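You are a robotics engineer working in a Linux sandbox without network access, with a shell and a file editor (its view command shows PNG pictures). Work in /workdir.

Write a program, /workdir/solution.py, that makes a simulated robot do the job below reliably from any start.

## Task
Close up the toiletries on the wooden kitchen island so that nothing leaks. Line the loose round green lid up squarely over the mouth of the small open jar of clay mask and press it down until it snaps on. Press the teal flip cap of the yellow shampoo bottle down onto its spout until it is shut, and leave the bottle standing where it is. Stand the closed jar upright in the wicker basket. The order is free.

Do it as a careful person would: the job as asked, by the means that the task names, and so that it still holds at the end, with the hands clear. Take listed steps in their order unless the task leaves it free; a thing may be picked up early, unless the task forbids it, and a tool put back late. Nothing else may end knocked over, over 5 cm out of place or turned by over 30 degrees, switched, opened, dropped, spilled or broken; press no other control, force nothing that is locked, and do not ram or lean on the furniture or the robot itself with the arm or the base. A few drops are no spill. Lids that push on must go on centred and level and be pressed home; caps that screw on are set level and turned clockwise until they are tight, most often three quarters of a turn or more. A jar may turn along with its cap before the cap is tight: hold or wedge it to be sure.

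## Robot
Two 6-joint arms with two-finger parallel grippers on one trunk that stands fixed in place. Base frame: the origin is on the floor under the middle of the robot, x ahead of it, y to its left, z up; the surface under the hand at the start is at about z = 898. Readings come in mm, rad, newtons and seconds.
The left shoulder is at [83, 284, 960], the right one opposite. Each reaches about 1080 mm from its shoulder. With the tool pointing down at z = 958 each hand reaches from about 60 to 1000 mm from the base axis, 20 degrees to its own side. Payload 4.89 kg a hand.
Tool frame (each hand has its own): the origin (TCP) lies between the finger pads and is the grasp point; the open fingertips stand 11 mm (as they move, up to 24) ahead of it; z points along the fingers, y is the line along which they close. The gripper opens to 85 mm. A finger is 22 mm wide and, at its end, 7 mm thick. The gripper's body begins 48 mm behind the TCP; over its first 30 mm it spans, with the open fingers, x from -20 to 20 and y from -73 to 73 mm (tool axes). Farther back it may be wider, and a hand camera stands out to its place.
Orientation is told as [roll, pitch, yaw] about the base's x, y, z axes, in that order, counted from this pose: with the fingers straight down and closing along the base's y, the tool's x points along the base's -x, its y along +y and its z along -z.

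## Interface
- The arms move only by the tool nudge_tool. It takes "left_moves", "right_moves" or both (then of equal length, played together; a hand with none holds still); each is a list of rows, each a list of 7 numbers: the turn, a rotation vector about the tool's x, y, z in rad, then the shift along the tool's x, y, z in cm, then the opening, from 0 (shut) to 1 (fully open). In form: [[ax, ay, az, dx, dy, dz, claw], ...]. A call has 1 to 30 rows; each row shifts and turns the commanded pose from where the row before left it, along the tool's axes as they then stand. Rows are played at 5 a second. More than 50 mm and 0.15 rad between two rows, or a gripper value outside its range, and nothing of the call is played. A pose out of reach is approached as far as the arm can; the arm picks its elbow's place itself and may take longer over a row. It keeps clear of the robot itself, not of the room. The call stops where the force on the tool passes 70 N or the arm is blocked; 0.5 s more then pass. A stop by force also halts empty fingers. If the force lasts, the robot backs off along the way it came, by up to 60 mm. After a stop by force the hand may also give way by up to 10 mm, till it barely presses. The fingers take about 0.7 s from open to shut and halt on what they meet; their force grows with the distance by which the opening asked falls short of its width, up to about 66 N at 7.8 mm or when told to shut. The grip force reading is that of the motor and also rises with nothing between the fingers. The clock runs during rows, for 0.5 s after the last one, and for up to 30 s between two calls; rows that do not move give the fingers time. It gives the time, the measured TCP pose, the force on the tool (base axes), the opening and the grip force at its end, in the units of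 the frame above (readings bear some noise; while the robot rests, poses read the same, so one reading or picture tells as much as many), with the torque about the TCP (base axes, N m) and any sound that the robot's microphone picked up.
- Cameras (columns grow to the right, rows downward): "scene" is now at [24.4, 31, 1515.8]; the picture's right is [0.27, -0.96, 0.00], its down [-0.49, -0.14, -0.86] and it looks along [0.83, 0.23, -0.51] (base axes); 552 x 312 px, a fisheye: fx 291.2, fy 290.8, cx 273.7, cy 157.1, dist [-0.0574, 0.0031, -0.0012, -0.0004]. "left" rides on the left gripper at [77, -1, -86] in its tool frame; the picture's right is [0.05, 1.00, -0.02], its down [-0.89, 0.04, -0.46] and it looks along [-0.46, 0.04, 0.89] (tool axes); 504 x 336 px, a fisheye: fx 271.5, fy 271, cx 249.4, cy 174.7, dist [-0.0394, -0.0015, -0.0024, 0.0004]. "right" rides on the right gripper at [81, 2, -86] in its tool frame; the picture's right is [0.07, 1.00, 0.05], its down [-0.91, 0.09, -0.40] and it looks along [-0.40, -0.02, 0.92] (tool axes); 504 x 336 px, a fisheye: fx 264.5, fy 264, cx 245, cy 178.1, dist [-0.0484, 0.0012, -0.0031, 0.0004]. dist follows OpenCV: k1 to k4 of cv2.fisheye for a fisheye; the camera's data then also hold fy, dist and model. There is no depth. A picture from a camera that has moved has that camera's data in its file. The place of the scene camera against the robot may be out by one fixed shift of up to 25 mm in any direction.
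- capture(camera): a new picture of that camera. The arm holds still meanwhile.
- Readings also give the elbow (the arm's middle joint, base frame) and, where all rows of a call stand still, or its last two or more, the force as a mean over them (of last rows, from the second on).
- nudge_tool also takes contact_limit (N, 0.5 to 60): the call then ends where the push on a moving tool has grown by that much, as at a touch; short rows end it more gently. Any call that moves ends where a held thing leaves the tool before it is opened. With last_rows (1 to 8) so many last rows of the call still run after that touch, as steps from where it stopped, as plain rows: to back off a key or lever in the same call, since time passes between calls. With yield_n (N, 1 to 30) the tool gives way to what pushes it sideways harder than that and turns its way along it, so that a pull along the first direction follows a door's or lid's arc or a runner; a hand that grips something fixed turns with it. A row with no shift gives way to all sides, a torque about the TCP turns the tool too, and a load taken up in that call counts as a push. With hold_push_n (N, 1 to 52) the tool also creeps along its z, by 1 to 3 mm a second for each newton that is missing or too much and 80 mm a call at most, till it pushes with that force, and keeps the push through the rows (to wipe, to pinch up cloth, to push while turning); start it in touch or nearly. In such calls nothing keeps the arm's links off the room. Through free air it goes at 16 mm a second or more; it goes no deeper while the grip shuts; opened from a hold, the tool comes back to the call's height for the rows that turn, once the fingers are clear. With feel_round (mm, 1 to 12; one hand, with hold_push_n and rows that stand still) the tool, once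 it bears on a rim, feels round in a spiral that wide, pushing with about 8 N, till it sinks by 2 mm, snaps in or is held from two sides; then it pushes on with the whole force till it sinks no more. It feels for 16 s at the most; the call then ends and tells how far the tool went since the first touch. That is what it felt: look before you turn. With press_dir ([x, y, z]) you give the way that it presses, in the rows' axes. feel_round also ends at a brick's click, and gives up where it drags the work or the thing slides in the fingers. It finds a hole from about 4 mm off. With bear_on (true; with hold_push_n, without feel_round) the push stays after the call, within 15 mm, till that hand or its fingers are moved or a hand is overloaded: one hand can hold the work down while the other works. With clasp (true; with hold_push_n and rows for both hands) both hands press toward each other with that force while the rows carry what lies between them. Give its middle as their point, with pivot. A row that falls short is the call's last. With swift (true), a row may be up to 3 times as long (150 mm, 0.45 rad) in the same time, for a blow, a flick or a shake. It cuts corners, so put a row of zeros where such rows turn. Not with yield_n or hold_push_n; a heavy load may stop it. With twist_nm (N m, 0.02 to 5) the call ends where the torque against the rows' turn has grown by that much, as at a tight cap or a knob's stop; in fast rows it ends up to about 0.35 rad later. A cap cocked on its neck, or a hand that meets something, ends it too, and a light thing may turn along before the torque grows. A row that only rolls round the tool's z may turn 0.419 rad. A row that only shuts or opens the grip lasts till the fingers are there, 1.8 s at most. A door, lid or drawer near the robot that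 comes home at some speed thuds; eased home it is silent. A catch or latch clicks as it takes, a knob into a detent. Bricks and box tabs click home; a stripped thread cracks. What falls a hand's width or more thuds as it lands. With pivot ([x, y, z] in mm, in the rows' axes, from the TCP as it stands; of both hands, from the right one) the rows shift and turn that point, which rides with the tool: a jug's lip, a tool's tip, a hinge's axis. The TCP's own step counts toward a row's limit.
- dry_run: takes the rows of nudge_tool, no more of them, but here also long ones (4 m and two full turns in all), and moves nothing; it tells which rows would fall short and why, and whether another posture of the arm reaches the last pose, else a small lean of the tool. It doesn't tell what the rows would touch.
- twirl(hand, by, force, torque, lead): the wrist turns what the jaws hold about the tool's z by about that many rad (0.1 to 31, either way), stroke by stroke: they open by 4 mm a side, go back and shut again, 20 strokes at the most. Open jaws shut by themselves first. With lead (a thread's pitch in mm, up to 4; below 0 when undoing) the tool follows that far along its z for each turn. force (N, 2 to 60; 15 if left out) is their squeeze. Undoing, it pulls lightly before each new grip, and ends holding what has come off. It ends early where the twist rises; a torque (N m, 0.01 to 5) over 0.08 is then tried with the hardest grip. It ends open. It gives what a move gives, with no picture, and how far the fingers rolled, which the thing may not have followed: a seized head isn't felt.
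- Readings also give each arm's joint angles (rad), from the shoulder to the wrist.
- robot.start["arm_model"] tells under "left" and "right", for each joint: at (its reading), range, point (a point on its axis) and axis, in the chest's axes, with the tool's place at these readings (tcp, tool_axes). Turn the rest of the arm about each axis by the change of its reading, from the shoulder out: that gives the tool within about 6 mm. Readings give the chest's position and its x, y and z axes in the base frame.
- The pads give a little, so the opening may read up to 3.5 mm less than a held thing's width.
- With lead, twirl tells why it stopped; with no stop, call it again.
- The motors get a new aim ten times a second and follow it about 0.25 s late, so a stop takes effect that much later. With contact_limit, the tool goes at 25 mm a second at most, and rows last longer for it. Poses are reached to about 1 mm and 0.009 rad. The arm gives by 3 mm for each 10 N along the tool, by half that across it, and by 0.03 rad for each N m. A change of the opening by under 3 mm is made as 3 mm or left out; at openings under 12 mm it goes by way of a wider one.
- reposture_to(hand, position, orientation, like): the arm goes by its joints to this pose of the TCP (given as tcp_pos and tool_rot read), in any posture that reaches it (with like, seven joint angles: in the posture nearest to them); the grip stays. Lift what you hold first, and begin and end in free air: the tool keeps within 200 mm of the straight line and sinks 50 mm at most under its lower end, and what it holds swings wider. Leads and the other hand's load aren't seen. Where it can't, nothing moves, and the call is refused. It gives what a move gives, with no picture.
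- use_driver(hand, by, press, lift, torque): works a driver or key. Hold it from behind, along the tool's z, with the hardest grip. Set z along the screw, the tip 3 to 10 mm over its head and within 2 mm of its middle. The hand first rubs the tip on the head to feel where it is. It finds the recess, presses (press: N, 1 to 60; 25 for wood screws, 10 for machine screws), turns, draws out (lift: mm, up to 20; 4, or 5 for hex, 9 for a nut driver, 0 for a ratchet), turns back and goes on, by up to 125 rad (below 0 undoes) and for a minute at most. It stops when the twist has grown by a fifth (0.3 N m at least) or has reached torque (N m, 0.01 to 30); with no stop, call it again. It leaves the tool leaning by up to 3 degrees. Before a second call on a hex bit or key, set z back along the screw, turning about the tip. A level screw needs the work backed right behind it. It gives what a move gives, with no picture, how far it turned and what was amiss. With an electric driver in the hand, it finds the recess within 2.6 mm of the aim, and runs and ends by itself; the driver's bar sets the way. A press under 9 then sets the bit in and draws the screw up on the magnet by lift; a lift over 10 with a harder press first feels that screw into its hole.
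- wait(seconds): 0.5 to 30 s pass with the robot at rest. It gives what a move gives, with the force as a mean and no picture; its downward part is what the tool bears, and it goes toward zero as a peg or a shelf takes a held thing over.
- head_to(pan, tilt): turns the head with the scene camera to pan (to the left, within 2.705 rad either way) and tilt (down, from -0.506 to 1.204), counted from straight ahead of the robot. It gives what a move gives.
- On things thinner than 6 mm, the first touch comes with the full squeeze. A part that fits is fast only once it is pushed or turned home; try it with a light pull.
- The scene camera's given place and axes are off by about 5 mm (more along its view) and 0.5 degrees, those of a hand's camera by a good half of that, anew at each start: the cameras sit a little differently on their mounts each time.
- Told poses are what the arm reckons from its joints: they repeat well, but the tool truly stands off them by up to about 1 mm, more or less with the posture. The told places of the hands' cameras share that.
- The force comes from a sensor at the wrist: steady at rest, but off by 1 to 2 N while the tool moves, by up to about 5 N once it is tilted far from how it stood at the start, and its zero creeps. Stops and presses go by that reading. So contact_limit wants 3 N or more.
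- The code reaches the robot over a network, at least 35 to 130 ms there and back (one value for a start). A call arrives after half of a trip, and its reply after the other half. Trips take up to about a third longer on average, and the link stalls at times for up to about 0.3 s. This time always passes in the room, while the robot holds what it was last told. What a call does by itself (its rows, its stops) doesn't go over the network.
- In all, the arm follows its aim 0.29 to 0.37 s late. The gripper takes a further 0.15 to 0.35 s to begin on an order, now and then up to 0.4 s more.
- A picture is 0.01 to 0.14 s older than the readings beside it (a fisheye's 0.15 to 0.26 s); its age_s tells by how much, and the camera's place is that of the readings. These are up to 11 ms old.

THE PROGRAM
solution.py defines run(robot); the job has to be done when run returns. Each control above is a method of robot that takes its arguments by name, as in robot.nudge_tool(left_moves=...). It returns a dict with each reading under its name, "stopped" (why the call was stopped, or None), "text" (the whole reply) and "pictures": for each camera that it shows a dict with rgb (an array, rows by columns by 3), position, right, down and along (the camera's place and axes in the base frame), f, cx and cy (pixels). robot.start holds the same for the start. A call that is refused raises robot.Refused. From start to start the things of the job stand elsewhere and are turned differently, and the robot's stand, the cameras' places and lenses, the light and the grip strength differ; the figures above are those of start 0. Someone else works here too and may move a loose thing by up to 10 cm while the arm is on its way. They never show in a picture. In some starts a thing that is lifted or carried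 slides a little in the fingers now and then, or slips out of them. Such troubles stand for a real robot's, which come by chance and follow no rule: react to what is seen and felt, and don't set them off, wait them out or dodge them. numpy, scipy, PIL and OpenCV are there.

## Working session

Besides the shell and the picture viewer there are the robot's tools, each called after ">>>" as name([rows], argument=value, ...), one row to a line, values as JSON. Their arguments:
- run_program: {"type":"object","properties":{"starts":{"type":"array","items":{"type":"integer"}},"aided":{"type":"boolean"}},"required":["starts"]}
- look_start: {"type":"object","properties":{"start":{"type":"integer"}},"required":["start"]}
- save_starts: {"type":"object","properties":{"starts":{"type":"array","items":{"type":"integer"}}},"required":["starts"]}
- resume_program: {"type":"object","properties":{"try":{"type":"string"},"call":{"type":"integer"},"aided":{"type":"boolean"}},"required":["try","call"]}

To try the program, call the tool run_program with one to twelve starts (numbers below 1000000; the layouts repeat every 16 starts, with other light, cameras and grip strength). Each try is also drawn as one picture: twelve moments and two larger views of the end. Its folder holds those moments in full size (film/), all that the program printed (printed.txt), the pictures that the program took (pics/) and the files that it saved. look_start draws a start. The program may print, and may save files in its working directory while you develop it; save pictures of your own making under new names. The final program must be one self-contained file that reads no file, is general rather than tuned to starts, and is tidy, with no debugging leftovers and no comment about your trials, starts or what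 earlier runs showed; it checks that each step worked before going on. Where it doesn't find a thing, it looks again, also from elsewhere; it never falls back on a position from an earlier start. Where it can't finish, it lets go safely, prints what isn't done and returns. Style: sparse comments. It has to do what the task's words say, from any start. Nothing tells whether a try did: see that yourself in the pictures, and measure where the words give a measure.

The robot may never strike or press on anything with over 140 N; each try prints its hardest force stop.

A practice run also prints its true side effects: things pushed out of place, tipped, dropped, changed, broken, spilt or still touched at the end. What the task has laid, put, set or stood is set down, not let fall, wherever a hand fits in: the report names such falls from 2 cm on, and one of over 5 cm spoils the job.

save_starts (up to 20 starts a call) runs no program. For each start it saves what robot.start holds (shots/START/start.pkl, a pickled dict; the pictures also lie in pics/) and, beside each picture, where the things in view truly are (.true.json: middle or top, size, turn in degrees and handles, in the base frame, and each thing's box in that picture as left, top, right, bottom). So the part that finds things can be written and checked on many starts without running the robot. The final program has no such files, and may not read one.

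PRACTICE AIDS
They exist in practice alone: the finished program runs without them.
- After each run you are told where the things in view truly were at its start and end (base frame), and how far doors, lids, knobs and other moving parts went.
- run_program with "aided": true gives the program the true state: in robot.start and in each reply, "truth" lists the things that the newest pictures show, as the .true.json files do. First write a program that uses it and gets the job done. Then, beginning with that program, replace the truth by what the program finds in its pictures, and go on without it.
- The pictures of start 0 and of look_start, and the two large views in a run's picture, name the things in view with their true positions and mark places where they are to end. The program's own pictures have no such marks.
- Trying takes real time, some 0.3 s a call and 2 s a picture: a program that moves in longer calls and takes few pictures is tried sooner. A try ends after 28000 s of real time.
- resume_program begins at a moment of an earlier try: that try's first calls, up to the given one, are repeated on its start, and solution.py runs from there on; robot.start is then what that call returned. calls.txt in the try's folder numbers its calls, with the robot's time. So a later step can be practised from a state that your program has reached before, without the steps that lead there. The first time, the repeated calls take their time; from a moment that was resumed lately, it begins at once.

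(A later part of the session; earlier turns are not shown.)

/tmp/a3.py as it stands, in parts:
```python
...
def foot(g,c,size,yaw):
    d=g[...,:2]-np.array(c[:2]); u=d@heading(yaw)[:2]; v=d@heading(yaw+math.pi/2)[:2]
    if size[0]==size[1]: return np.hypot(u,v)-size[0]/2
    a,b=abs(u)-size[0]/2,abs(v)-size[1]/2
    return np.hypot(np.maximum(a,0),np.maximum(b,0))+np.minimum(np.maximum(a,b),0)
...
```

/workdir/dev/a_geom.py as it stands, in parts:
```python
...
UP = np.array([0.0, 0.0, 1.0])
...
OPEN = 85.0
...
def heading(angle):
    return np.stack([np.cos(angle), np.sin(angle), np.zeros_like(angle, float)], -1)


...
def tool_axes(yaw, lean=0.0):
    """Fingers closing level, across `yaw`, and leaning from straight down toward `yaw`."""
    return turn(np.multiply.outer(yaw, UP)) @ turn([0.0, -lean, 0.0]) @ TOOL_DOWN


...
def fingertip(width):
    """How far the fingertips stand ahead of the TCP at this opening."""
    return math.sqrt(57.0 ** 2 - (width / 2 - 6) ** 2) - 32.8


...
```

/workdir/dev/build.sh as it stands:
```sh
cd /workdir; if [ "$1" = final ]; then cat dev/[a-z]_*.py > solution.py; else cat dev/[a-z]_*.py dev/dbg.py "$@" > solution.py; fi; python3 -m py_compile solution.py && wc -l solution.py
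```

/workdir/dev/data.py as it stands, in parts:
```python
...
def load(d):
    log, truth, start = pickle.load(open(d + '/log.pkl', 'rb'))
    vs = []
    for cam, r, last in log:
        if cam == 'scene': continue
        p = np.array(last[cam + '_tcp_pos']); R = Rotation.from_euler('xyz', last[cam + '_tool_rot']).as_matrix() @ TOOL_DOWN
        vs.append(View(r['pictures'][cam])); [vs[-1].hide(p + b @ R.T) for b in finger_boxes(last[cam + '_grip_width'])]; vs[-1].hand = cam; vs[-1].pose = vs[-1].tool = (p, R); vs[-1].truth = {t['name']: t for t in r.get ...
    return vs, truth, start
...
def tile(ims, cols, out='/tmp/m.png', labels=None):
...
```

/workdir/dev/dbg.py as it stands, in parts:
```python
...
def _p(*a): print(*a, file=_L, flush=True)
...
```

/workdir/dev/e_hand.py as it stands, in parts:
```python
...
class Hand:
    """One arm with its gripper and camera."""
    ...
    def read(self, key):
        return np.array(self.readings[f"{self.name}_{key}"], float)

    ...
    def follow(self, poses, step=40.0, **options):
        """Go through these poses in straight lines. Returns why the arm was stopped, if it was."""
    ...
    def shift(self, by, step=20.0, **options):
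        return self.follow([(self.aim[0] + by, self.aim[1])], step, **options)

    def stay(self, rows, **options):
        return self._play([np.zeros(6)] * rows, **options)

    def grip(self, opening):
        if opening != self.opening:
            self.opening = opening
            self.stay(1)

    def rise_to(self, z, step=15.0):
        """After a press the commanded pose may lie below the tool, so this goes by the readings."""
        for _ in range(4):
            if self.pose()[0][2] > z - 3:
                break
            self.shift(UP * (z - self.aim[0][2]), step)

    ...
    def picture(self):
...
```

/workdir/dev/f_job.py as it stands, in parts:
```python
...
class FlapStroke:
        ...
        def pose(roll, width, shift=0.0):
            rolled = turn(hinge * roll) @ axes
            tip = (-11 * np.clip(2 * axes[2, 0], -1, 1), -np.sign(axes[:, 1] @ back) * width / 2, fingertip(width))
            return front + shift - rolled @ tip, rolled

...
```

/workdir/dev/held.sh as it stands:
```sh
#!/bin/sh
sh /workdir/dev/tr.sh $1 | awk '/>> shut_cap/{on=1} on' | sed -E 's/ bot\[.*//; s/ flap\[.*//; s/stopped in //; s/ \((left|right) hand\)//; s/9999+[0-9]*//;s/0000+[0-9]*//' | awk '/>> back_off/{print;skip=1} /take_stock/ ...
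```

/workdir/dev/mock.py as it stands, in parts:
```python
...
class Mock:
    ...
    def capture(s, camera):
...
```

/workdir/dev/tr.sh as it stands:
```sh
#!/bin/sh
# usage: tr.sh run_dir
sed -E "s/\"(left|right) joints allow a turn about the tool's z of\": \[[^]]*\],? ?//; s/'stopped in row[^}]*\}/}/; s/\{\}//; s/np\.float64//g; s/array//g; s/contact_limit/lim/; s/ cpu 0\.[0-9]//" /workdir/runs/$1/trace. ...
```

View /workdir/runs/036_start234/film.png

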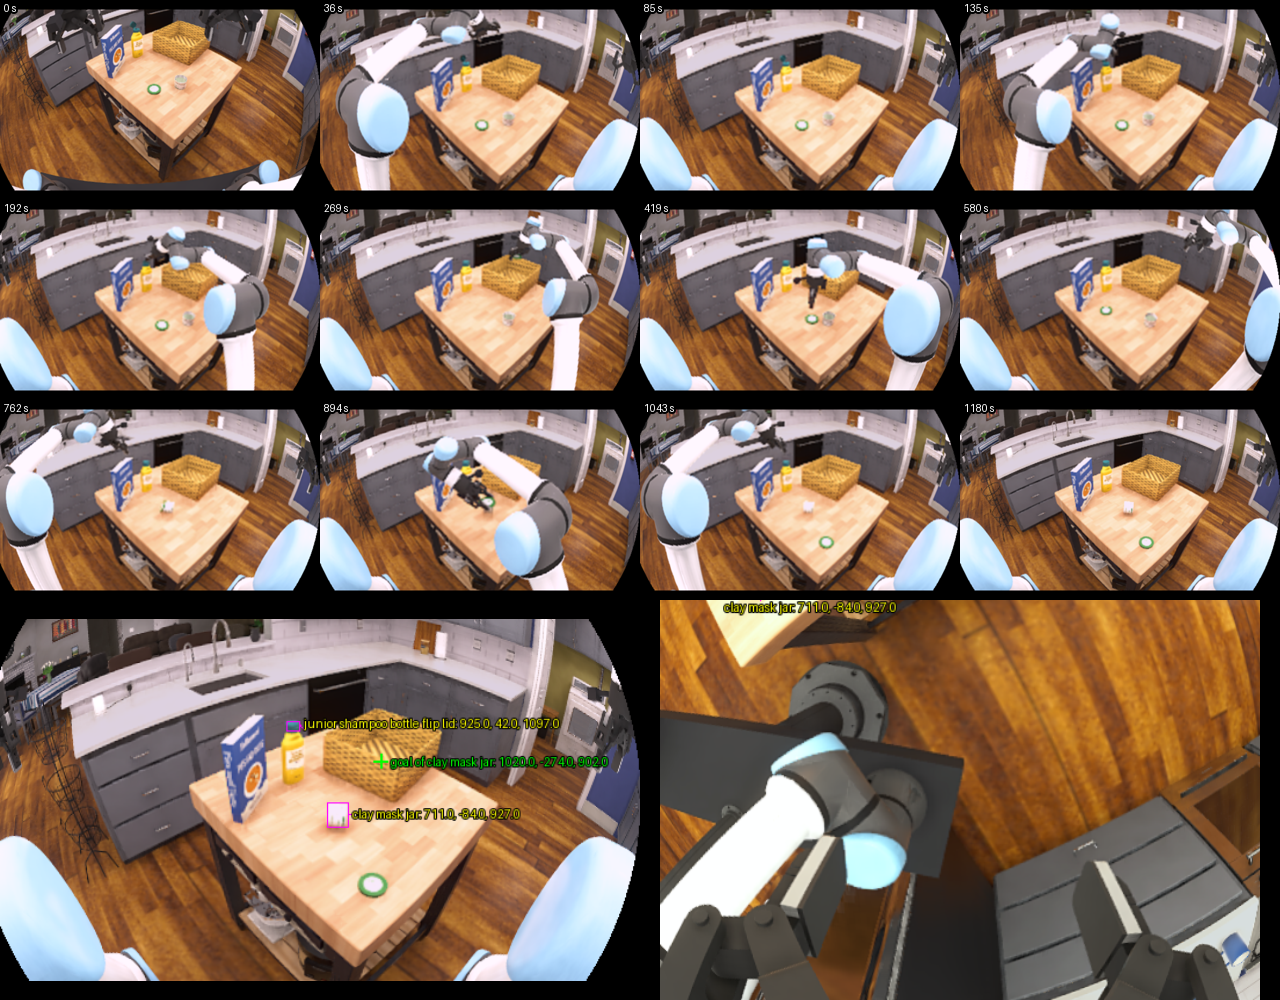

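```bash
cd /workdir && F='s/ (bot|flap)\[[^]]*\] t-?[0-9.]+//g; s/ +/ /g'; sh dev/tr.sh 036_start234 | sed -E "$F" > /tmp/t.txt; grep -n -E "heard|!! (stow|turn|close)|take_stock" /tmp/t.txt | cut -c1-200; awk '/shut_cap/{on=1} on; /close_jar/{exit}' /tmp/t.txt | cut -c1-170; grep -h -o "'heard': '[^']*'" runs/0*/trace.txt | sort | uniq -c; grep -l "'pop'" runs/*/trace.txt
```

```text
38: >> take_stock (900.0, {'jar': ([ 626.9, -179.5, 949.3]), 'lid': ([601.4, -41.7, 901.7])}, [([ 934.9, 51.8, 1094.5])], None) cpu 5.7
92:104 t192 r 17 {'lim': 12} [ 906.8 25.7 1125.1] F [-1.1 0.1 0.6] w 0.0 77 {'heard': 'click'} stopped in row 11 (right hand): touch
129:130 t241 r 1 {'hold_push_n': 8, 'feel_round': 3, 'press_dir': [-0.006523739898886597, -0.0011084354847291863, 0.9999781058545735]} [ 624.4 -181.3 956.9] F [-0.4 -0.5 0.6] w 72.0 85 {'the right too
148:141 t262 r 10 [ 623.7 -181.6 1054.6] F [ 0.2 -1.4 -0.9] w 70.6 82 {'heard': 'pop'} 
161: !! stow_jar the jar found nothing to stand on 
226: >> take_stock (900.0, {'jar': ([ 626.5, -180.9, 947.8]), 'lid': ([646.4, -96.5, 902.8])}, [([ 923.8, 44.1, 1094.5])], None) cpu 5.6
260:251 t460 r 1 {'hold_push_n': 8, 'feel_round': 3, 'press_dir': [-0.006842787062967593, -0.009818661774381022, 0.9999283825085415]} [ 624. -180.7 957.1] F [0.3 0.7 0.4] w 71.6 84 {'the right tool we
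279:262 t481 r 10 [ 623.8 -181. 1055.4] F [-0.6 -0.8 -1.6] w 71.6 85 {'heard': 'pop'} 
292: !! stow_jar the jar found nothing to stand on 
342: >> take_stock (900.0, {'jar': ([ 615.1, -189. , 950.9]), 'lid': ([715.9, 44.1, 900.4])}, [([ 925.6, 41.4, 1094.5])], None) cpu 5.4
377:359 t656 r 1 {'hold_push_n': 8, 'feel_round': 3, 'press_dir': [-0.007374581719676355, -5.266654894980506e-05, 0.9999728060155826]} [ 611.6 -189.2 957.2] F [-0.8 -0.3 -0.3] w 70.9 84 {'the right to
400:373 t685 r 29 [ 938.6 -248.9 1126.1] F [ 1.1 -1.1 0.3] w 70.6 81 {'heard': 'pop, thud'} 
409: !! stow_jar the jar found nothing to stand on 
466: >> take_stock (900.0, {'jar': ([717.2, -60.3, 936.9])}, [([ 924.5, 40.7, 1094.5])], ([717.2, -60.3, 936.9, 1.4, 1.5, 52. ])) cpu 8.6
516: !! turn_over the jar found nothing to stand on 
581: >> take_stock (900.0, {'lid': ([ 488.3, -151.6, 901. ])}, [([ 924.5, 41.6, 1094.5])], None) cpu 5.6
584: !! close_jar the jar is not in sight 
620: >> take_stock (900.8, , [([ 926.6, 42.4, 1095.3])], None) cpu 7.2
623: !! close_jar the jar is not in sight 
659: >> take_stock (900.0, {'lid': ([ 490.6, -155. , 902.6])}, [([ 925.3, 39.6, 1094.5])], None) cpu 5.7
662: !! close_jar the jar is not in sight 
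 >> shut_cap None cpu 8.3
 >> best_hold ('right', 'lid', 0.0, 0.0)
 >> best_hold ('right', 'lid', 0.0, 0.0)
109 t201 r 12 [ 601.7 -41.8 1020.1] F [-1.1 -0.3 0.1] w 85.3 0 
111 pic 28 lid[602.0, -45.0, 901.0] t0 jar[624.0, -181.0, 921.0] t0
 >> look None
 >> sight (3.6, {'jar': ([ 626.9, -179.5, 949.3]), 'lid': ([602. , -45.3, 903.5])}, {'lid': 1.0, 'jar': 1.0})
112 t206 r 14 {'lim': 8} [602.5 -45.6 954.1] F [ 0. -0.7 -0.2] w 85.3 0 
114 pic 29 lid[602.0, -45.0, 901.0] t0 jar[624.0, -181.0, 921.0] t0
 >> look None
 >> sight (0.3, {'jar': ([ 626.9, -179.5, 949.3]), 'lid': ([602.2, -45.2, 904.1])}, {'lid': 1.0, 'jar': 1.0})
 >> sight (0.2, {'jar': ([ 626.9, -179.5, 949.3]), 'lid': ([602.2, -45. , 904.4])}, {'lid': 0.997, 'jar': 1.0})
115 t214 r 29 {'lim': 4} [602.7 -45.5 907. ] F [-0.3 0.5 0.3] w 85.3 0 stopped in row 27 (right hand): touch
116 t214 r 1 [602.4 -45.9 913.1] F [-0.1 0.1 -0.4] w 85.3 0 
117 t217 r 1 [602.5 -45.9 913.5] F [ 0. -0.3 -0.3] w 72.0 85 
118 t220 r 10 [ 602.2 -46. 1023.3] F [-0.4 -0.1 -0.6] w 72.0 85 
120 pic 30 lid[602.0, -46.0, 1011.0] t0 jar[624.0, -181.0, 921.0] t0
 >> look (([0.3, 0.1, 9.2]), ([ 0.5, -0.1, -57.3]), ([ 602.6, -45.7, 1013.9]))
 >> take None
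121 t224 r 9 [ 582.6 -223.2 1077.3] F [-1. -0.1 -0.9] w 72.0 84 
123 pic 31 lid[583.0, -222.0, 1065.0] t1 jar[624.0, -181.0, 921.0] t0
 >> look (([0.4, 0.1, 8.8]), ([ 0.8, -0. , -57.3]), ([ 583.1, -222.5, 1068.4]))
 >> sight (2.6, {'jar': ([ 624.6, -180.9, 947. ])}, {'lid': 0.997, 'jar': 1.0})
124 t230 r 19 {'lim': 8} [ 589.9 -215.8 984.6] F [-0.9 -0.2 -0.6] w 72.0 85 
126 pic 32 lid[590.0, -215.0, 972.0] t1 jar[624.0, -181.0, 921.0] t0
 >> look (([0.5, 0.1, 8.7]), ([ 0.5, -0.1, -57.3]), ([ 590.4, -215.4, 975.9]))
 >> sight (0.1, {'jar': ([ 624.7, -181. , 945.9])}, {'lid': 0.997, 'jar': 1.0})
 >> sight (0.1, {'jar': ([ 624.6, -181.1, 945.6])}, {'lid': 0.997, 'jar': 1.003})
127 t235 r 16 {'lim': 5} [ 624.2 -182.2 967.2] F [ 0.2 -0.7 0.5] w 72.0 84 
128 t236 r 1 [ 624.2 -181.2 967.6] F [-0.1 -0.4 -0.4] w 72.0 85 
129 t239 r 12 {'lim': 4} [ 624.4 -181.4 958.4] F [-0.7 -1. 0.7] w 72.0 85 stopped in row 10 (right hand): touch
130 t241 r 1 {'hold_push_n': 8, 'feel_round': 3, 'press_dir': [-0.006523739898886597, -0.0011084354847291863, 0.9999781058545735]} [ 624.4 -181.3 956.9] F [-0.4 -0.5 0.6]
 >> seat_lid True
131 t242 r 1 [ 624.4 -181.3 956.9] F [-0.9 -0.1 0.2] w 85.3 0 
132 t244 r 6 [ 624.4 -181.2 1042.2] F [ 0. -0.4 -0.3] w 85.3 0 
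 >> put_lid_on None cpu 1.2
 >> close_jar None cpu 1.2
     64 'heard': 'click'
      2 'heard': 'pop'
      1 'heard': 'pop, thud'
     85 'heard': 'snap'
     22 'heard': 'thud'
runs/036_start234/trace.txt
```

```bash
cd /workdir && sed -n '276,286p;392,404p' /tmp/t.txt | cut -c1-170; for d in runs/036_start{42,29,220,222,223,228}; do sh dev/tr.sh ${d#runs/} | awk '/close_jar/{on=1} on' | grep -E " w (6|7)[0-9]" | head -3 | cut -c1-100; done; sh dev/held.sh 2>/dev/null | head -5; cat dev/x3.py; cat dev/grips.py
```

```text
 >> sight (0.3, {'jar': ([ 623.9, -180.6, 949.6])}, {'lid': 0.991, 'jar': 1.002})
260 t476 r 14 {'lim': 4} [ 624. -181.3 945.8] F [-1.2 -0.7 -0.9] w 85.3 0 
261 t478 r 1 [ 624. -181.4 946.2] F [-1. -0.4 -0.8] w 71.6 86 
262 t481 r 10 [ 623.8 -181. 1055.4] F [-0.6 -0.8 -1.6] w 71.6 85 {'heard': 'pop'} 
264 pic 67 lid[624.0, -181.0, 1054.0] t0 jar[613.0, -189.0, 921.0] t0
 >> look (([ 1.8, -0. , -2.5]), ([ 22.5, 0. , -52.7]), ([ 623.9, -180.4, 1058.4]))
 >> take None
265 t489 r 25 [ 954.7 -264.2 1127.5] F [ 0. -0.4 0. ] w 71.3 84 
267 pic 68 lid[954.0, -264.0, 1126.0] t0 jar[613.0, -189.0, 921.0] t0
 >> look (([ 1.5, 0. , -3. ]), ([ 22.7, 0.1, -52.6]), ([ 954.9, -263.9, 1130.7]))
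268 t497 r 30 {'lim': 6} [ 994.8 -257.4 991.6] F [-0.3 -0.4 0. ] w 71.3 83 
 >> sight (0.2, {'jar': ([ 612.5, -189.5, 950. ])}, {'lid': 0.988, 'jar': 1.001})
 >> sight (0.1, {'jar': ([ 612.5, -189.5, 949.8])}, {'lid': 0.99, 'jar': 1.001})
368 t672 r 15 {'lim': 4} [ 613. -189.2 945.8] F [-0.6 0.3 -0.6] w 85.3 0 
369 t674 r 1 [ 613.4 -189.2 946. ] F [0.5 0.6 1.4] w 70.9 83 
370 t677 r 10 [ 613.1 -188.9 1055.8] F [-0.4 1.3 -3.6] w 70.9 83 
372 pic 95 lid[613.0, -189.0, 1055.0] t0 jar[613.0, -189.0, 1031.0] t0
 >> look (([ 2.1, -0.1, -2.9]), ([ 22.5, 0.3, -52.7]), ([ 612.2, -189.2, 1059.5]))
 >> take None
373 t685 r 29 [ 938.6 -248.9 1126.1] F [ 1.1 -1.1 0.3] w 70.6 81 {'heard': 'pop, thud'} 
375 pic 96 lid[935.0, -248.0, 1131.0] t2 jar[713.0, -85.0, 928.0] t89
 >> look (([ 1.3, 0.1, -9.6]), ([ 24.3, 0.2, -51.9]), ([ 936. , -248.2, 1135.6]))
376 t694 r 30 {'lim': 6} [ 979.8 -242.9 988.8] F [ 0.5 -0.9 0.4] w 70.6 81 
377 t695 r 5 {'lim': 6} [ 986.6 -241.6 965.2] F [ 0.7 -0.4 0.1] w 70.6 81 
150 t300 r 1  [ 620.5 -182.2  945.9] F [-0.9 -0.7  0.7] w 70.7 62  
151 t302 r 10  [ 620.8 -182.1 1055. ] F [-0.8 -1.  -2.2] w 70.7 62  
154 t310 r 26  [ 955.5 -263.7 1126.3] F [-0.8 -0.8 -1.8] w 70.7 62  
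175 t329 r 1  [723.5 -12.1 949.2] F [-1.   0.6  2.1] w 71.0 88  
176 t331 r 10  [ 723.5  -12.3 1058.5] F [-0.2  0.9 -4. ] w 71.0 88  
179 t339 r 26  [ 843.5 -446.2 1129.7] F [-0.9  1.4 -4.1] w 71.0 88  
157 t300 r 1  [600.3  59.8 952.5] F [-0.3  0.5  0.7] w 70.7 66  
158 t303 r 10  [ 600.4   59.6 1062.4] F [-0.1  1.  -1.4] w 70.7 66  
161 t312 r 30  [ 784.2  -23.6 1202.8] F [ 0.2  0.7 -1.5] w 70.7 66  
157 t291 r 1  [667.4 178.  957.7] F [-0.7  0.1  1.2] w 71.6 87  
158 t294 r 10  [ 668.   178.  1067.2] F [-0.6  0.4 -0.8] w 71.6 87  
161 t302 r 30  [ 817.2  -24.9 1192.9] F [-0.6  0.4 -0.8] w 71.6 87  
157 t278 l 1  [523.4  90.4 956.4] F [-1.  -0.5  0.1] w 71.6 65  
158 t280 l 10  [ 523.2   90.1 1066.5] F [-0.6 -0.2 -2.4] w 71.6 64  
161 t289 l 30  [ 802.9   83.  1230.3] F [ 1.4 -0.6 -2.2] w 71.6 64  
160 t295 r 1  [ 650.8 -116.2  940.9] F [-0.5  0.6  0.4] w 71.7 34  
161 t298 r 10  [ 650.9 -116.4 1050.6] F [-0.2  0.8 -1.7] w 71.7 34  
164 t304 r 19  [ 828.4 -279.5 1123.2] F [ 0.2  0.5 -0.5] w 71.7 34  


def _run(robot):
    job = Job(robot); job.survey()
    best = []
    for hand in job.hands:
        for lean in (-1.05,):
            a = Hold(hand, 'lid', lean); b = Hold(hand, 'lid', lean - np.sign(lean) * 1.85)
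            b.height = 70; b.top = a.top - a.up * 4.4 + b.up * 35
            places = job.free_places(70)
            c1, c2 = job.best_pose(a, job.tops['lid'], False), job.best_pose(b, places, True)
            print(hand.name, lean, c1, c2); best.append((c1[0] + c2[0], a, b, c2))
    _, a, b, (_, top, yaw) = min(best, key=lambda x: x[0]); hand = a.hand
    job.take(a); hand.load = b.rims(); ax = b.axes(yaw); tcp = top - ax @ b.top
    job.planner.travel(hand, tcp + UP * 80, ax); hand.picture()
    hand.follow([(tcp + UP * 20, ax)], 10); hand.follow([(tcp - UP * 15, ax)], 2, contact_limit=4); hand.picture()
    job.let_go(); hand.picture(); hand.shift(UP * 100); hand.picture()
    job.planner.travel(hand, at_height(top, job.level + 130), tool_axes(yaw)); hand.picture()
    job.survey()
exec(open('/workdir/dev/data.py').read())
for d in runs(*map(int,sys.argv[1:])):
    log,truth,st=pickle.load(open(d+'/log.pkl','rb')); out=[]
    for cam,r,last in log:
        if cam=='scene' or not 50<last[cam+'_grip_width']<80: continue
        T={t['name']:t for t in r.get('truth') or []}
        if 'lid' not in T: continue
        p=np.array(last[cam+'_tcp_pos']); R=Rotation.from_euler('xyz',last[cam+'_tool_rot']).as_matrix()@TOOL_DOWN
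        o=(np.array(T['lid']['centre'])+UP*4-p)@R
        j='J' if 'clay mask jar' in T and np.linalg.norm(np.array(T['clay mask jar']['centre'])-T['lid']['centre'])<28 else 'L'
        out.append(f"{j}{last[cam+'_grip_width']}/{last[cam+'_grasp_force']:.0f}N {o[0]:.0f},{o[2]:.1f} t{T['lid'].get('tilt')}")
    print(d[-11:],' | '.join(out))
```

```bash
cd /workdir && F='s/ (bot|flap)\[[^]]*\] t-?[0-9.]+//g; s/ +/ /g'; sh dev/tr.sh 036_start221 | sed -E "$F" | awk '/shut_cap/{on=1} /back_off/{print; skip=1} /take_stock/{skip=0} on&&!skip' | cut -c1-190 | head -90
```

```text
 >> shut_cap None cpu 10.4
 >> best_hold ('right', 'lid', 0.0, 0.0)
 >> best_hold ('right', 'lid', 0.0, 0.0)
128 t231 r 13 [ 600.8 -118.7 1026.5] F [ 0.3 -0.5 0.2] w 85.2 0 
130 pic 32 lid[600.0, -121.0, 905.0] t0 jar[723.0, -13.0, 925.0] t0
 >> look None
 >> sight (1.5, {'jar': ([723.1, -12.2, 951.9]), 'lid': ([ 600.5, -120.1, 908. ])}, {'lid': 1.0, 'jar': 1.0})
131 t236 r 14 {'lim': 8} [ 600.7 -119.9 958.1] F [-0.2 -0.1 1.1] w 85.2 0 
133 pic 33 lid[600.0, -121.0, 905.0] t0 jar[723.0, -13.0, 925.0] t0
 >> look None
 >> sight (0.6, {'jar': ([723.1, -12.2, 951.9]), 'lid': ([ 600.3, -120.7, 908.8])}, {'lid': 1.0, 'jar': 1.0})
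 >> sight (2.0, {'jar': ([723.1, -12.2, 951.9]), 'lid': ([ 600.9, -118.7, 911.9])}, {'lid': 0.979, 'jar': 1.0})
134 t244 r 28 {'lim': 4} [ 600.7 -118.4 911. ] F [-0.1 0.5 0.8] w 85.2 0 stopped in row 28 (right hand): touch
135 t244 r 1 [ 600.7 -119.5 917.2] F [ 0.4 -0.4 -0.2] w 85.2 0 
136 t246 r 1 [ 600.6 -119.1 917.4] F [ 0.5 -0.1 0.2] w 70.8 34 
137 t249 r 10 [ 600.6 -119.3 1027.3] F [ 0.6 0. -0.1] w 70.8 34 
139 pic 34 lid[600.0, -121.0, 1015.0] t0 jar[723.0, -13.0, 925.0] t0
 >> look (([-0.1, 0.1, 6.8]), ([ 0.1, 0.2, -57.3]), ([ 600.8, -119.3, 1020.4]))
 >> take None
140 t252 r 10 [ 613.4 -111.2 1089.6] F [-0.3 -0.6 -0.1] w 25.2 2 {'heard': 'thud'} stopped in row 4 (right hand): the held thing left the tool
 !! seat_lid the arm was stopped on its way: stopped in row 4 (right hand): the held thing left the tool; the commanded pose is now the measured one 
 !! put_lid_on the arm was stopped on its way: stopped in row 4 (right hand): the held thing left the tool; the commanded pose is now the measured one 
 !! close_jar the arm was stopped on its way: stopped in row 4 (right hand): the held thing left the tool; the commanded pose is now the measured one 
141 t254 r 1 [ 613.3 -111.2 1089.7] F [-0.4 0.1 0.1] w 85.2 0 
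142 t256 r 4 [ 613.1 -111.3 1138.9] F [-0.4 0.4 0. ] w 85.2 0 
 >> back_off None
 >> take_stock (900.9, {'jar': ([723.3, -11.9, 952.2]), 'lid': ([ 645.5, -176.5, 907.8])}, [([ 952.6, -70.7, 1095.4])], None) cpu 5.7
 >> survey None cpu 11.2
 >> best_hold None
 >> best_hold ('right', 'jar', 0.0, 0.0)
193 t334 r 10 [ 722. -12.2 1058.2] F [-0.2 -0.8 0.2] w 85.2 0 
195 pic 51 lid[645.0, -177.0, 905.0] t0 jar[723.0, -13.0, 925.0] t0
 >> look None
 >> sight (0.4, {'jar': ([723.3, -11.6, 951. ]), 'lid': ([ 645.5, -176.5, 907.8])}, {'lid': 0.979, 'jar': 1.0})
196 t338 r 14 {'lim': 8} [725.5 -12.2 990.1] F [ 0.8 0.1 -0.1] w 85.2 0 
198 pic 52 lid[645.0, -177.0, 905.0] t0 jar[723.0, -13.0, 925.0] t0
 >> look None
 >> sight (0.3, {'jar': ([723.4, -11.9, 950.7]), 'lid': ([ 645.5, -176.5, 907.8])}, {'lid': 0.979, 'jar': 1.0})
 >> sight (0.3, {'jar': ([723.4, -11.6, 951.1]), 'lid': ([ 645.5, -176.5, 907.8])}, {'lid': 0.979, 'jar': 0.998})
199 t343 r 15 {'lim': 4} [723.3 -11.5 948. ] F [0.2 0.1 0.5] w 85.2 0 
200 t345 r 1 [723.3 -11.5 948.1] F [-0.1 -0.3 0.6] w 62.8 20 
201 t348 r 10 [ 722.8 -11.3 1058.4] F [-0.2 0. -0.8] w 62.8 19 
203 pic 53 lid[645.0, -177.0, 905.0] t0 jar[723.0, -12.0, 1035.0] t0
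 >> look (([-0., 0., -3.]), ([ 0. , 0. , -57.3]), ([ 722.8, -11.4, 1061.2]))
 >> take None
204 t352 r 7 [ 584.2 -64. 1059.6] F [ 0.6 0.1 -0.5] w 62.8 19 
206 pic 54 lid[645.0, -177.0, 905.0] t0 jar[584.0, -65.0, 1036.0] t0
 >> look (([-0., 0., -3.]), ([ 0. , 0. , -57.3]), ([ 584.2, -64. , 1062.4]))
207 t357 r 19 {'lim': 6} [583.9 -64.1 970. ] F [-0.5 -0.8 -0.3] w 62.8 20 
209 pic 55 lid[645.0, -177.0, 905.0] t0 jar[584.0, -65.0, 946.0] t0
 >> look (([-0., 0., -3.]), ([ 0. , 0. , -57.3]), ([583.9, -64.1, 972.5]))
210 t362 r 18 {'lim': 4} [584.3 -63.8 948.3] F [-0.9 -0.1 0.6] w 62.8 18 stopped in row 15 (right hand): touch
211 t364 r 1 [584.3 -63.8 948.3] F [-0.7 -0.5 0. ] w 85.2 0 
212 t366 r 9 [ 584. -64.4 1059.5] F [-0.6 -0.1 0.9] w 85.2 0 
214 pic 56 lid[645.0, -177.0, 905.0] t0 jar[584.0, -65.0, 925.0] t0
 >> look None
 >> sight (0.6, {'lid': ([ 645.5, -176.5, 907.8]), 'jar': ([583.8, -63.4, 951.3])}, {'lid': 0.979, 'jar': 0.998})
 >> set_down None
 >> best_hold None
 !! put_lid_on no hand can take the lid to the jar 
 !! close_jar no hand can take the lid to the jar 
215 t370 r 4 [ 583.9 -63.4 1108.8] F [ 0.4 -0.5 0.4] w 85.2 0 
 >> back_off None
 >> take_stock (901.0, {'jar': ([584.4, -63.2, 949.3]), 'lid': ([ 646.2, -175.9, 906.2])}, [([ 950.2, -70.2, 1095.5])], None) cpu 5.6
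 >> survey None cpu 11.1
 >> best_hold ('right', 'lid', 0.15, 0.0)
 >> best_hold ('right', 'lid', 0.15, 0.0)
266 t448 r 14 [ 647.6 -174.7 1026. ] F [-0.3 -0.6 -0.2] w 85.2 0 
268 pic 73 lid[645.0, -177.0, 905.0] t0 jar[584.0, -65.0, 925.0] t0
 >> look None
 >> sight (2.2, {'jar': ([584.4, -63.2, 949.3]), 'lid': ([ 646.5, -173.7, 912.5])}, {'lid': 0.979, 'jar': 0.998})
269 t453 r 13 {'lim': 8} [ 647.6 -172.6 964.2] F [-0.1 -0.4 0.3] w 85.2 0 
271 pic 74 lid[645.0, -177.0, 905.0] t0 jar[584.0, -65.0, 925.0] t0
 >> look None
 >> sight (0.2, {'jar': ([584.4, -63.2, 949.3]), 'lid': ([ 646.6, -173.8, 911.6])}, {'lid': 0.979, 'jar': 0.998})
 >> sight (0.9, {'jar': ([584.4, -63.2, 949.3]), 'lid': ([ 646.1, -174.6, 910.5])}, {'lid': 0.988, 'jar': 0.998})
272 t460 r 30 {'lim': 4} [ 647.5 -172.8 919.8] F [0. 0.1 1. ] w 85.2 0 stopped in row 27 (right hand): touch
 !! take the fingers did not come down beside the lid 
 !! put_lid_on the fingers did not come down beside the lid 
 !! close_jar the fingers did not come down beside the lid 
273 t463 r 12 [ 646.7 -173.1 1090.6] F [ 0.2 -0.4 -0.5] w 85.2 0 
 >> back_off None
 >> take_stock (900.9, {'jar': ([584.5, -64.1, 953.8]), 'lid': ([ 646. , -176. , 907.9])}, [([ 948.9, -70.7, 1095.4])], None) cpu 5.2
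 >> survey None cpu 10.7
 >> best_hold ('left', 'lid', 0.3, 0.0)
 >> best_hold ('left', 'lid', 0.3, 0.0)
324 t539 r 22 [ 330.1 -519.5 1341. ] F [ 0.9 -0.2 0.5] w 85.2 0 
325 t547 l 30 [ 663.3 90.1 1238.3] F [-0.8 0. -0.2] w 85.2 0 
326 t550 l 13 [ 648.4 -172.8 1028.9] F [ 0.1 -0.7 0.1] w 85.2 0 
328 pic 91 lid[645.0, -177.0, 905.0] t0 jar[584.0, -65.0, 925.0] t0
```

```bash
cd /workdir && cat > dev/x4.py <<'E'


def _run(robot):
    R = dict(robot.start); R['arm_model'] = _AM; R['pictures'] = {h: robot.capture(camera=h)['pictures'][h] for h in ('right',)}
    heard = set(); hand = Hand(robot, 'right', R, heard); top = np.array([624.2, -181, 949.3])
    ax0 = hand.pose()[1]; yaw = math.atan2(-ax0[1, 0], -ax0[0, 0])
    for lean, depth in _TRIALS:
        axes = tool_axes(yaw, lean)
        t = robot.truth['clay mask jar']['centre']; top[:2] = t[:2]
        _p('** trial', lean, depth)
        hand.follow([(top + UP * 50, axes)], 10); hand.follow([(top - UP * depth, axes)], 4, contact_limit=4)
        hand.grip(0.0); hand.stay(2); hand.picture()
        hand.shift(UP * 16, 16); hand.stay(3); hand.picture()
        hand.shift(UP * 25, 25); hand.shift(-UP * 25, 25); hand.stay(3)
        hand.shift(-UP * 30, 2, contact_limit=9); hand.grip(OPEN); hand.rise_to(top[2] + 50); hand.picture()
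E
python3 - <<'E'
import pickle
st=pickle.load(open('/workdir/runs/036_start234/log.pkl','rb'))[2]
open('/tmp/am.py','w').write('\n_AM = %r\n_TRIALS = [(0,30),(0,27),(0,24),(0,21),(0,18),(0,12)]\n'%(st['arm_model'],))
E
sh dev/build.sh dev/x4.py /tmp/am.py
```

```text
1636 solution.py
```

>>> resume_program(try="036_start234", call=132, aided=true)

```text
start 234: the simulator could not run this start; take another
```

```bash
cd /workdir && F='s/ (bot|flap)\[[^]]*\] t-?[0-9.]+//g; s/ +/ /g'; sh dev/tr.sh 037_start234 | sed -E "$F" | cut -c1-150
```

```text
sed: can't read /workdir/runs/037_start234/trace.txt: No such file or directory
```

```bash
cd /workdir && ls runs | tail -3; ls runs/037* 2>/dev/null; sed -n 128,136p runs/036_start234/calls.txt; df -h /workdir /tmp | cat; du -sh runs; free -m
```

```text
036_start235
036_start29
036_start42
128 236.3 s nudge_tool
129 238.9 s nudge_tool
130 240.6 s nudge_tool
131 242.0 s nudge_tool
132 244.0 s nudge_tool
133 246.5 s nudge_tool
134 247.6 s wait
135 247.7 s capture
136 251.4 s nudge_tool
Filesystem      Size  Used Avail Use% Mounted on
/dev/vda        252G  9.9G   72G  13% /
/dev/vda        252G  9.9G   72G  13% /
6.8G	runs
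               total        used        free      shared  buff/cache   available
Mem:            3983         421        3471          13         334        3561
Swap:              0           0           0
```

>>> resume_program(try="036_start234", call=133, aided=true)

```text
start 234: the program ran to its end; ended at 411 s after 109 calls; force stops 0; side effects: none; picture: runs/038_start234/film.png
truly, at the start (base frame, mm): clay mask jar middle [624.0, -181.0, 921.0], turned 176.0 degrees; junior shampoo bottle flip lid middle [947.0, 61.0, 1112.0], turned to 103.3 degrees (shut 0.0, open 150.0); cart basket top [1020.0, -274.0, 902.0], turned 49.0 degrees
truly, at the end (base frame, mm): clay mask jar middle [602.0, -141.0, 921.0], turned 176.0 degrees; junior shampoo bottle flip lid middle [925.0, 42.0, 1097.0], turned to -0.0 degrees (shut 0.0, open 150.0); lid middle [622.0, -171.0, 933.0], turned -150.0 degrees; right island basket middle [612.0, -80.0, 693.0], slid to 0.0 (shut 0.0, open 240.0); pies and tarts cookbook middle [795.0, 162.0, 1022.0], turned -108.0 degrees; junior shampoo bottle middle [925.0, 42.0, 994.0], turned -49.0 degrees; wicker basket middle [1020.0, -274.0, 965.0], turned 49.0 degrees
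truly, parts that move: junior shampoo bottle flip lid turns from 0 (shut) to 150 (open) degrees: 103.3 at the start, -0 to 103.3 on the way, -0 at the end; left island basket slides from 0 (shut) to 240 (open) mm: 0 at the start, 0 to 0 on the way, 0 at the end; right island basket slides from 0 (shut) to 240 (open) mm: 0 at the start, 0 to 0 on the way, 0 at the end
```

```bash
cd /workdir; F='s/ (bot|flap)\[[^]]*\] t-?[0-9.]+//g; s/ +/ /g'; sh dev/tr.sh 038_start234 | sed -E "$F" | cut -c1-150; cp bak/final028.py solution.py
```

```text
1 pic -1 lid[624.0, -181.0, 945.0] t0 jar[624.0, -181.0, 921.0] t0
** trial 0 30
2 t249 r 6 [ 623.9 -180.6 998.8] F [ 0. -0.2 0.3] w 85.3 0 
3 t253 r 20 {'lim': 4} [ 624.1 -180.7 919.1] F [0.1 0.4 0.5] w 85.3 0 
4 t256 r 1 [ 624.1 -180.8 919.2] F [-0.4 0.4 0.5] w 72.0 84 
5 t257 r 2 [ 624.1 -180.8 919.2] F [-1. 0.5 1. ] w 72.0 83 
7 pic 0 lid[624.0, -180.0, 945.0] t0 jar[624.0, -180.0, 921.0] t0
8 t259 r 1 [ 623.9 -180.8 934.3] F [-0.2 -1. -3. ] w 72.0 83 
9 t260 r 3 [ 623.9 -180.7 935. ] F [ 0.1 -0.8 -2.9] w 72.0 84 
11 pic 1 lid[624.0, -181.0, 961.0] t0 jar[624.0, -181.0, 937.0] t0
12 t263 r 1 [ 623.8 -181.1 959.9] F [-0.7 0.4 -3.3] w 72.0 84 
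13 t264 r 1 [ 624.2 -180.9 935.6] F [ 0. -0.2 -2.9] w 72.0 83 
14 t265 r 3 [ 624.1 -180.9 935.6] F [-0.1 -0.1 -3. ] w 72.0 83 
15 t268 r 15 {'lim': 9} [ 624.5 -180.9 919.2] F [-0.4 -0.3 -2.2] w 72.0 84 stopped in row 12 (right hand): touch
16 t270 r 1 [ 624.5 -180.9 919.2] F [-0.5 -0.7 -0.1] w 85.3 0 
17 t272 r 6 [ 623.6 -180.3 999.2] F [-0.3 0.3 -0.7] w 85.3 0 
19 pic 2 lid[624.0, -181.0, 945.0] t0 jar[624.0, -181.0, 921.0] t0
** trial 0 27
20 t274 r 1 [ 623.6 -180.3 999.1] F [ 0.6 0.1 -0.6] w 85.3 0 
21 t279 r 20 {'lim': 4} [ 623.9 -180.1 922.8] F [-0.2 -0.3 0. ] w 85.3 0 
22 t282 r 1 [ 624. -180.6 922.3] F [-0.3 -0.1 -0.4] w 72.0 84 
23 t283 r 2 [ 624. -180.6 922.3] F [-0.4 0. -0.5] w 72.0 84 
25 pic 3 lid[624.0, -180.0, 945.0] t0 jar[624.0, -180.0, 921.0] t0
26 t285 r 1 [ 624.1 -180.7 938.7] F [ 0.3 -0.1 -3.5] w 72.0 85 
27 t286 r 3 [ 624.1 -180.7 939.2] F [ 0.2 -0.6 -3.8] w 72.0 85 
29 pic 4 lid[624.0, -180.0, 962.0] t0 jar[624.0, -180.0, 938.0] t0
30 t289 r 1 [ 623.9 -180.6 964.1] F [ 0.1 -0.9 -0.7] w 72.0 84 {'heard': 'pop'} 
31 t291 r 1 [ 624.7 -180.7 944.2] F [ 2.7 -0.7 11.9] w 79.6 66 
32 t292 r 3 [ 624.7 -180.7 944.2] F [ 2.7 -1. 11.8] w 79.6 66 
33 t294 r 15 {'lim': 9} [ 624.4 -181. 943.8] F [0.1 0.3 1.2] w 79.9 66 stopped in row 4 (right hand): touch
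34 t295 r 1 [ 624.3 -180.8 943.7] F [ 0.5 -1.4 1. ] w 85.7 0 
35 t297 r 4 [ 623.5 -180.8 999. ] F [-0.1 -0.2 -0.4] w 85.3 0 
37 pic 5 lid[617.0, -181.0, 946.0] t18 jar[608.0, -155.0, 921.0] t0
** trial 0 24
38 t300 r 4 [ 608.1 -154.8 999. ] F [-0.4 -0.4 0.1] w 85.3 0 
39 t304 r 19 {'lim': 4} [ 607.8 -154.4 924.9] F [-0.2 -0.1 0.5] w 85.3 0 
40 t310 r 1 [ 608.2 -154.5 925.9] F [ 0.4 -0.5 4.1] w 70.6 87 
41 t311 r 2 [ 608.2 -154.5 925.9] F [-1.6 -1.1 6.5] w 70.6 87 
43 pic 6 lid[615.0, -182.0, 932.0] t82 jar[607.0, -150.0, 921.0] t0
44 t313 r 1 [ 607.7 -154.7 939.6] F [ 0.3 -0.5 -4. ] w 70.6 87 
45 t315 r 3 [ 607.9 -154.7 939.9] F [ 0.6 -0.6 -4. ] w 70.6 88 
47 pic 7 lid[614.0, -182.0, 946.0] t82 jar[607.0, -150.0, 935.0] t0
48 t317 r 1 [ 607.7 -154.7 964.5] F [-0.5 0.6 -3.1] w 70.6 87 
49 t318 r 1 [ 608. -154.7 939.9] F [-0.2 -0.3 -3.2] w 70.6 87 
50 t320 r 3 [ 607.9 -154.7 940.1] F [-0.2 -0.3 -3.2] w 70.6 87 
51 t322 r 15 {'lim': 9} [ 608.5 -154.7 925.8] F [0.5 0.7 0.2] w 70.6 87 stopped in row 12 (right hand): touch
52 t324 r 1 [ 608.5 -154.7 925.8] F [-0.3 -0.1 0.7] w 85.3 0 
53 t326 r 5 [ 608.1 -154.6 999.2] F [-0.9 0. -0.3] w 85.3 0 
55 pic 8 lid[617.0, -186.0, 932.0] t90 jar[608.0, -150.0, 921.0] t0
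** trial 0 21
56 t328 r 1 [ 608.4 -150.4 998.9] F [ 0. -0.1 -0.5] w 85.3 0 
57 t332 r 18 {'lim': 4} [ 607.8 -150.3 929.6] F [-0.5 0.1 -0.1] w 85.3 0 
58 t338 r 1 [ 607.6 -150.5 930.8] F [ 2.1 -1.2 2.8] w 68.4 87 
59 t339 r 2 [ 607.5 -150.5 930.8] F [ 2. -1.3 3.2] w 68.4 87 
61 pic 9 lid[613.0, -179.0, 933.0] t84 jar[606.0, -147.0, 922.0] t1
62 t342 r 1 [ 607.1 -150.3 943.4] F [ 0.2 -1.2 -3.7] w 68.4 87 
63 t343 r 3 [ 607.3 -150.3 943.8] F [ 0.5 -0.9 -3.7] w 68.4 87 
65 pic 10 lid[613.0, -179.0, 946.0] t84 jar[605.0, -147.0, 935.0] t1
66 t345 r 1 [ 607.3 -150.3 968.7] F [ 0. 0.1 -3.6] w 68.4 87 
67 t346 r 1 [ 607.4 -150.4 944.4] F [ 0.4 -1.2 -3.5] w 68.4 87 
68 t348 r 3 [ 607.6 -150.5 944. ] F [ 0.3 -0.7 -4.1] w 68.4 87 
69 t351 r 15 {'lim': 9} [ 608. -150.2 930.8] F [0. 0.9 0.2] w 68.4 88 stopped in row 11 (right hand): touch
70 t352 r 1 [ 608.1 -150.2 930.8] F [ 0. -0.2 0.2] w 85.3 0 
71 t354 r 5 [ 608. -150.4 999.1] F [ 0. -1.3 -0.3] w 85.3 0 
73 pic 11 lid[614.0, -183.0, 933.0] t90 jar[606.0, -147.0, 921.0] t0
** trial 0 18
74 t356 r 1 [ 606. -147.2 999. ] F [-0.2 -0.6 0.6] w 85.3 0 
75 t360 r 17 {'lim': 4} [ 606.1 -147.1 931.4] F [-0.1 -0.2 1.2] w 85.3 0 
76 t366 r 1 [ 606.1 -147.2 932.8] F [ 2.7 -0.6 4.2] w 68.4 87 
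77 t367 r 2 [ 606. -147.2 932.9] F [ 2.5 -0.2 4.4] w 68.4 87 
79 pic 12 lid[613.0, -176.0, 933.0] t84 jar[604.0, -144.0, 921.0] t1
80 t369 r 1 [ 605.6 -147.3 945.8] F [ 0.2 -0.9 -3.1] w 68.4 87 
81 t371 r 3 [ 605.7 -147.3 946.1] F [ 0.1 -1.2 -3.4] w 68.4 87 
83 pic 13 lid[612.0, -176.0, 946.0] t85 jar[604.0, -144.0, 934.0] t2
84 t373 r 1 [ 605.8 -147.2 971.5] F [-0.9 -0.9 -3.2] w 68.4 87 
85 t374 r 1 [ 605.9 -147.3 946.1] F [-0.8 -0.5 -3.4] w 68.0 86 
86 t376 r 3 [ 605.9 -147.3 946.3] F [-0.6 -0.7 -3.4] w 68.0 87 
87 t378 r 15 {'lim': 9} [ 605.9 -147.1 934. ] F [-0.1 1.1 0.1] w 68.4 87 stopped in row 11 (right hand): touch
88 t380 r 1 [ 605.9 -147.2 934. ] F [-0.1 0.1 -0.8] w 85.3 0 
89 t382 r 5 [ 605.5 -147.3 999.4] F [ 0.1 0.1 -0.5] w 85.3 0 
91 pic 14 lid[622.0, -175.0, 933.0] t90 jar[604.0, -144.0, 921.0] t0
** trial 0 12
92 t384 r 1 [ 604.7 -144.3 999.3] F [-0.6 0.2 0. ] w 85.3 0 
93 t388 r 16 {'lim': 4} [ 604. -144.2 937. ] F [ 0. -0.1 -0.5] w 85.3 0 
94 t394 r 1 [ 604.3 -144. 938.2] F [-0.7 -2.4 3.8] w 67.7 86 
95 t395 r 2 [ 604.2 -144.2 938.3] F [-1.7 -1.6 2.8] w 67.7 87 
97 pic 15 lid[619.0, -168.0, 934.0] t84 jar[602.0, -141.0, 922.0] t1
98 t397 r 1 [ 604. -144.2 951.5] F [ 0.2 -0.4 -4.1] w 67.7 87 
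99 t399 r 3 [ 604.1 -144.1 951.6] F [ 0. -0.2 -3.8] w 67.7 86 
101 pic 16 lid[619.0, -168.0, 947.0] t85 jar[602.0, -141.0, 935.0] t2
102 t401 r 1 [ 604. -144.2 976.5] F [-0.3 -0.5 -3.7] w 67.7 87 
103 t402 r 1 [ 604.4 -144.1 951.9] F [-0.1 -0.7 -3. ] w 67.7 87 
104 t403 r 3 [ 604.4 -144.1 951.9] F [ 0. -0.5 -2.9] w 67.7 87 
105 t406 r 15 {'lim': 9} [ 604.3 -143.7 939.1] F [-0.7 -0.3 0.4] w 67.7 87 stopped in row 11 (right hand): touch
106 t408 r 1 [ 604.3 -143.8 939.1] F [-0.4 -0.2 0. ] w 85.3 0 
107 t409 r 5 [ 604. -143.6 999.2] F [ 0.5 -0.9 -0.9] w 85.3 0 
109 pic 17 lid[622.0, -171.0, 933.0] t90 jar[602.0, -141.0, 921.0] t0
```

```bash
cd /workdir && cat > /tmp/a6.py <<'E'
exec(open('/workdir/dev/data.py').read())
vs,T,st=load('/workdir/runs/038_start234')
tile([cv2.resize(vs[i].rgb[100:,110:410],None,fx=2.4,fy=2.4,interpolation=cv2.INTER_CUBIC) for i in (2,5)],2,labels=['depth 30','depth 27'])
E
python3 /tmp/a6.py
```

```text
(no output)
```

View /tmp/m.png

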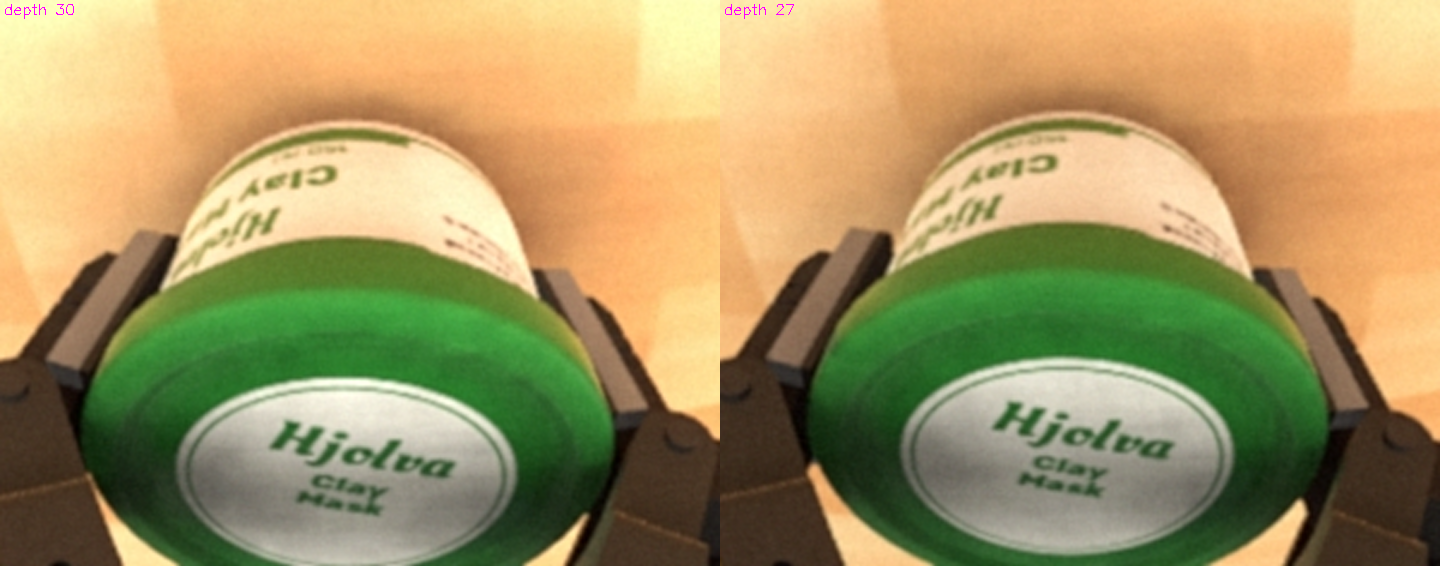

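```bash
cd /workdir && cat > dev/x4.py <<'E'


def _run(robot):
    R = dict(robot.start); R['arm_model'] = _AM; R['pictures'] = {h: robot.capture(camera=h)['pictures'][h] for h in ('right',)}
    heard = set(); hand = Hand(robot, 'right', R, heard); foot = np.array([624.2, -181, 897.0])
    ax0 = hand.pose()[1]; yaw = math.atan2(-ax0[1, 0], -ax0[0, 0])
    for lean, low, past in _TRIALS:
        axes = tool_axes(yaw, lean)
        foot[:2] = robot.truth['clay mask jar']['centre'][:2]
        tcp = foot + UP * (low + 11 * abs(math.sin(lean))) - heading(yaw) * past - axes[:, 2] * fingertip(62)
        _p('** trial', lean, low, past)
        hand.follow([(tcp + UP * 70, axes)], 10); hand.follow([(tcp, axes)], 4, contact_limit=4)
        hand.grip(0.0); hand.stay(2); hand.picture()
        hand.grip(OPEN); hand.rise_to(tcp[2] + 70); hand.picture()
E
python3 - <<'E'
import pickle
st=pickle.load(open('/workdir/runs/036_start234/log.pkl','rb'))[2]
open('/tmp/am.py','w').write('\n_AM = %r\n_TRIALS = [(-0.8,3,0),(-0.7,2,0),(-0.6,2,0),(-0.6,2,-4),(-0.5,2,-2),(-0.4,2,0),(-0.4,2,-5),(-0.2,1,0),(0,2,0),(0,0.5,0)]\n'%(st['arm_model'],))
E
sh dev/build.sh dev/x4.py /tmp/am.py
```

```text
1635 solution.py
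```

>>> resume_program(try="036_start234", call=133, aided=true)

```text
start 234: the program ran to its end; ended at 397 s after 101 calls; force stops 0; side effects: none; picture: runs/039_start234/film.png
truly, at the start (base frame, mm): clay mask jar middle [624.0, -181.0, 921.0], turned 176.0 degrees; junior shampoo bottle flip lid middle [947.0, 61.0, 1112.0], turned to 103.3 degrees (shut 0.0, open 150.0); cart basket top [1020.0, -274.0, 902.0], turned 49.0 degrees
truly, at the end (base frame, mm): clay mask jar middle [635.0, -174.0, 921.0], turned -174.0 degrees; junior shampoo bottle flip lid middle [925.0, 42.0, 1097.0], turned to -0.0 degrees (shut 0.0, open 150.0); lid middle [635.0, -174.0, 945.0], turned -59.0 degrees; right island basket middle [612.0, -80.0, 693.0], slid to 0.0 (shut 0.0, open 240.0); junior shampoo bottle middle [925.0, 42.0, 994.0], turned -49.0 degrees; pies and tarts cookbook middle [795.0, 162.0, 1022.0], turned -108.0 degrees; wicker basket middle [1020.0, -274.0, 965.0], turned 49.0 degrees
truly, parts that move: junior shampoo bottle flip lid turns from 0 (shut) to 150 (open) degrees: 103.3 at the start, -0 to 103.3 on the way, -0 at the end; left island basket slides from 0 (shut) to 240 (open) mm: 0 at the start, 0 to 0 on the way, 0 at the end; right island basket slides from 0 (shut) to 240 (open) mm: 0 at the start, 0 to 0 on the way, 0 at the end
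```

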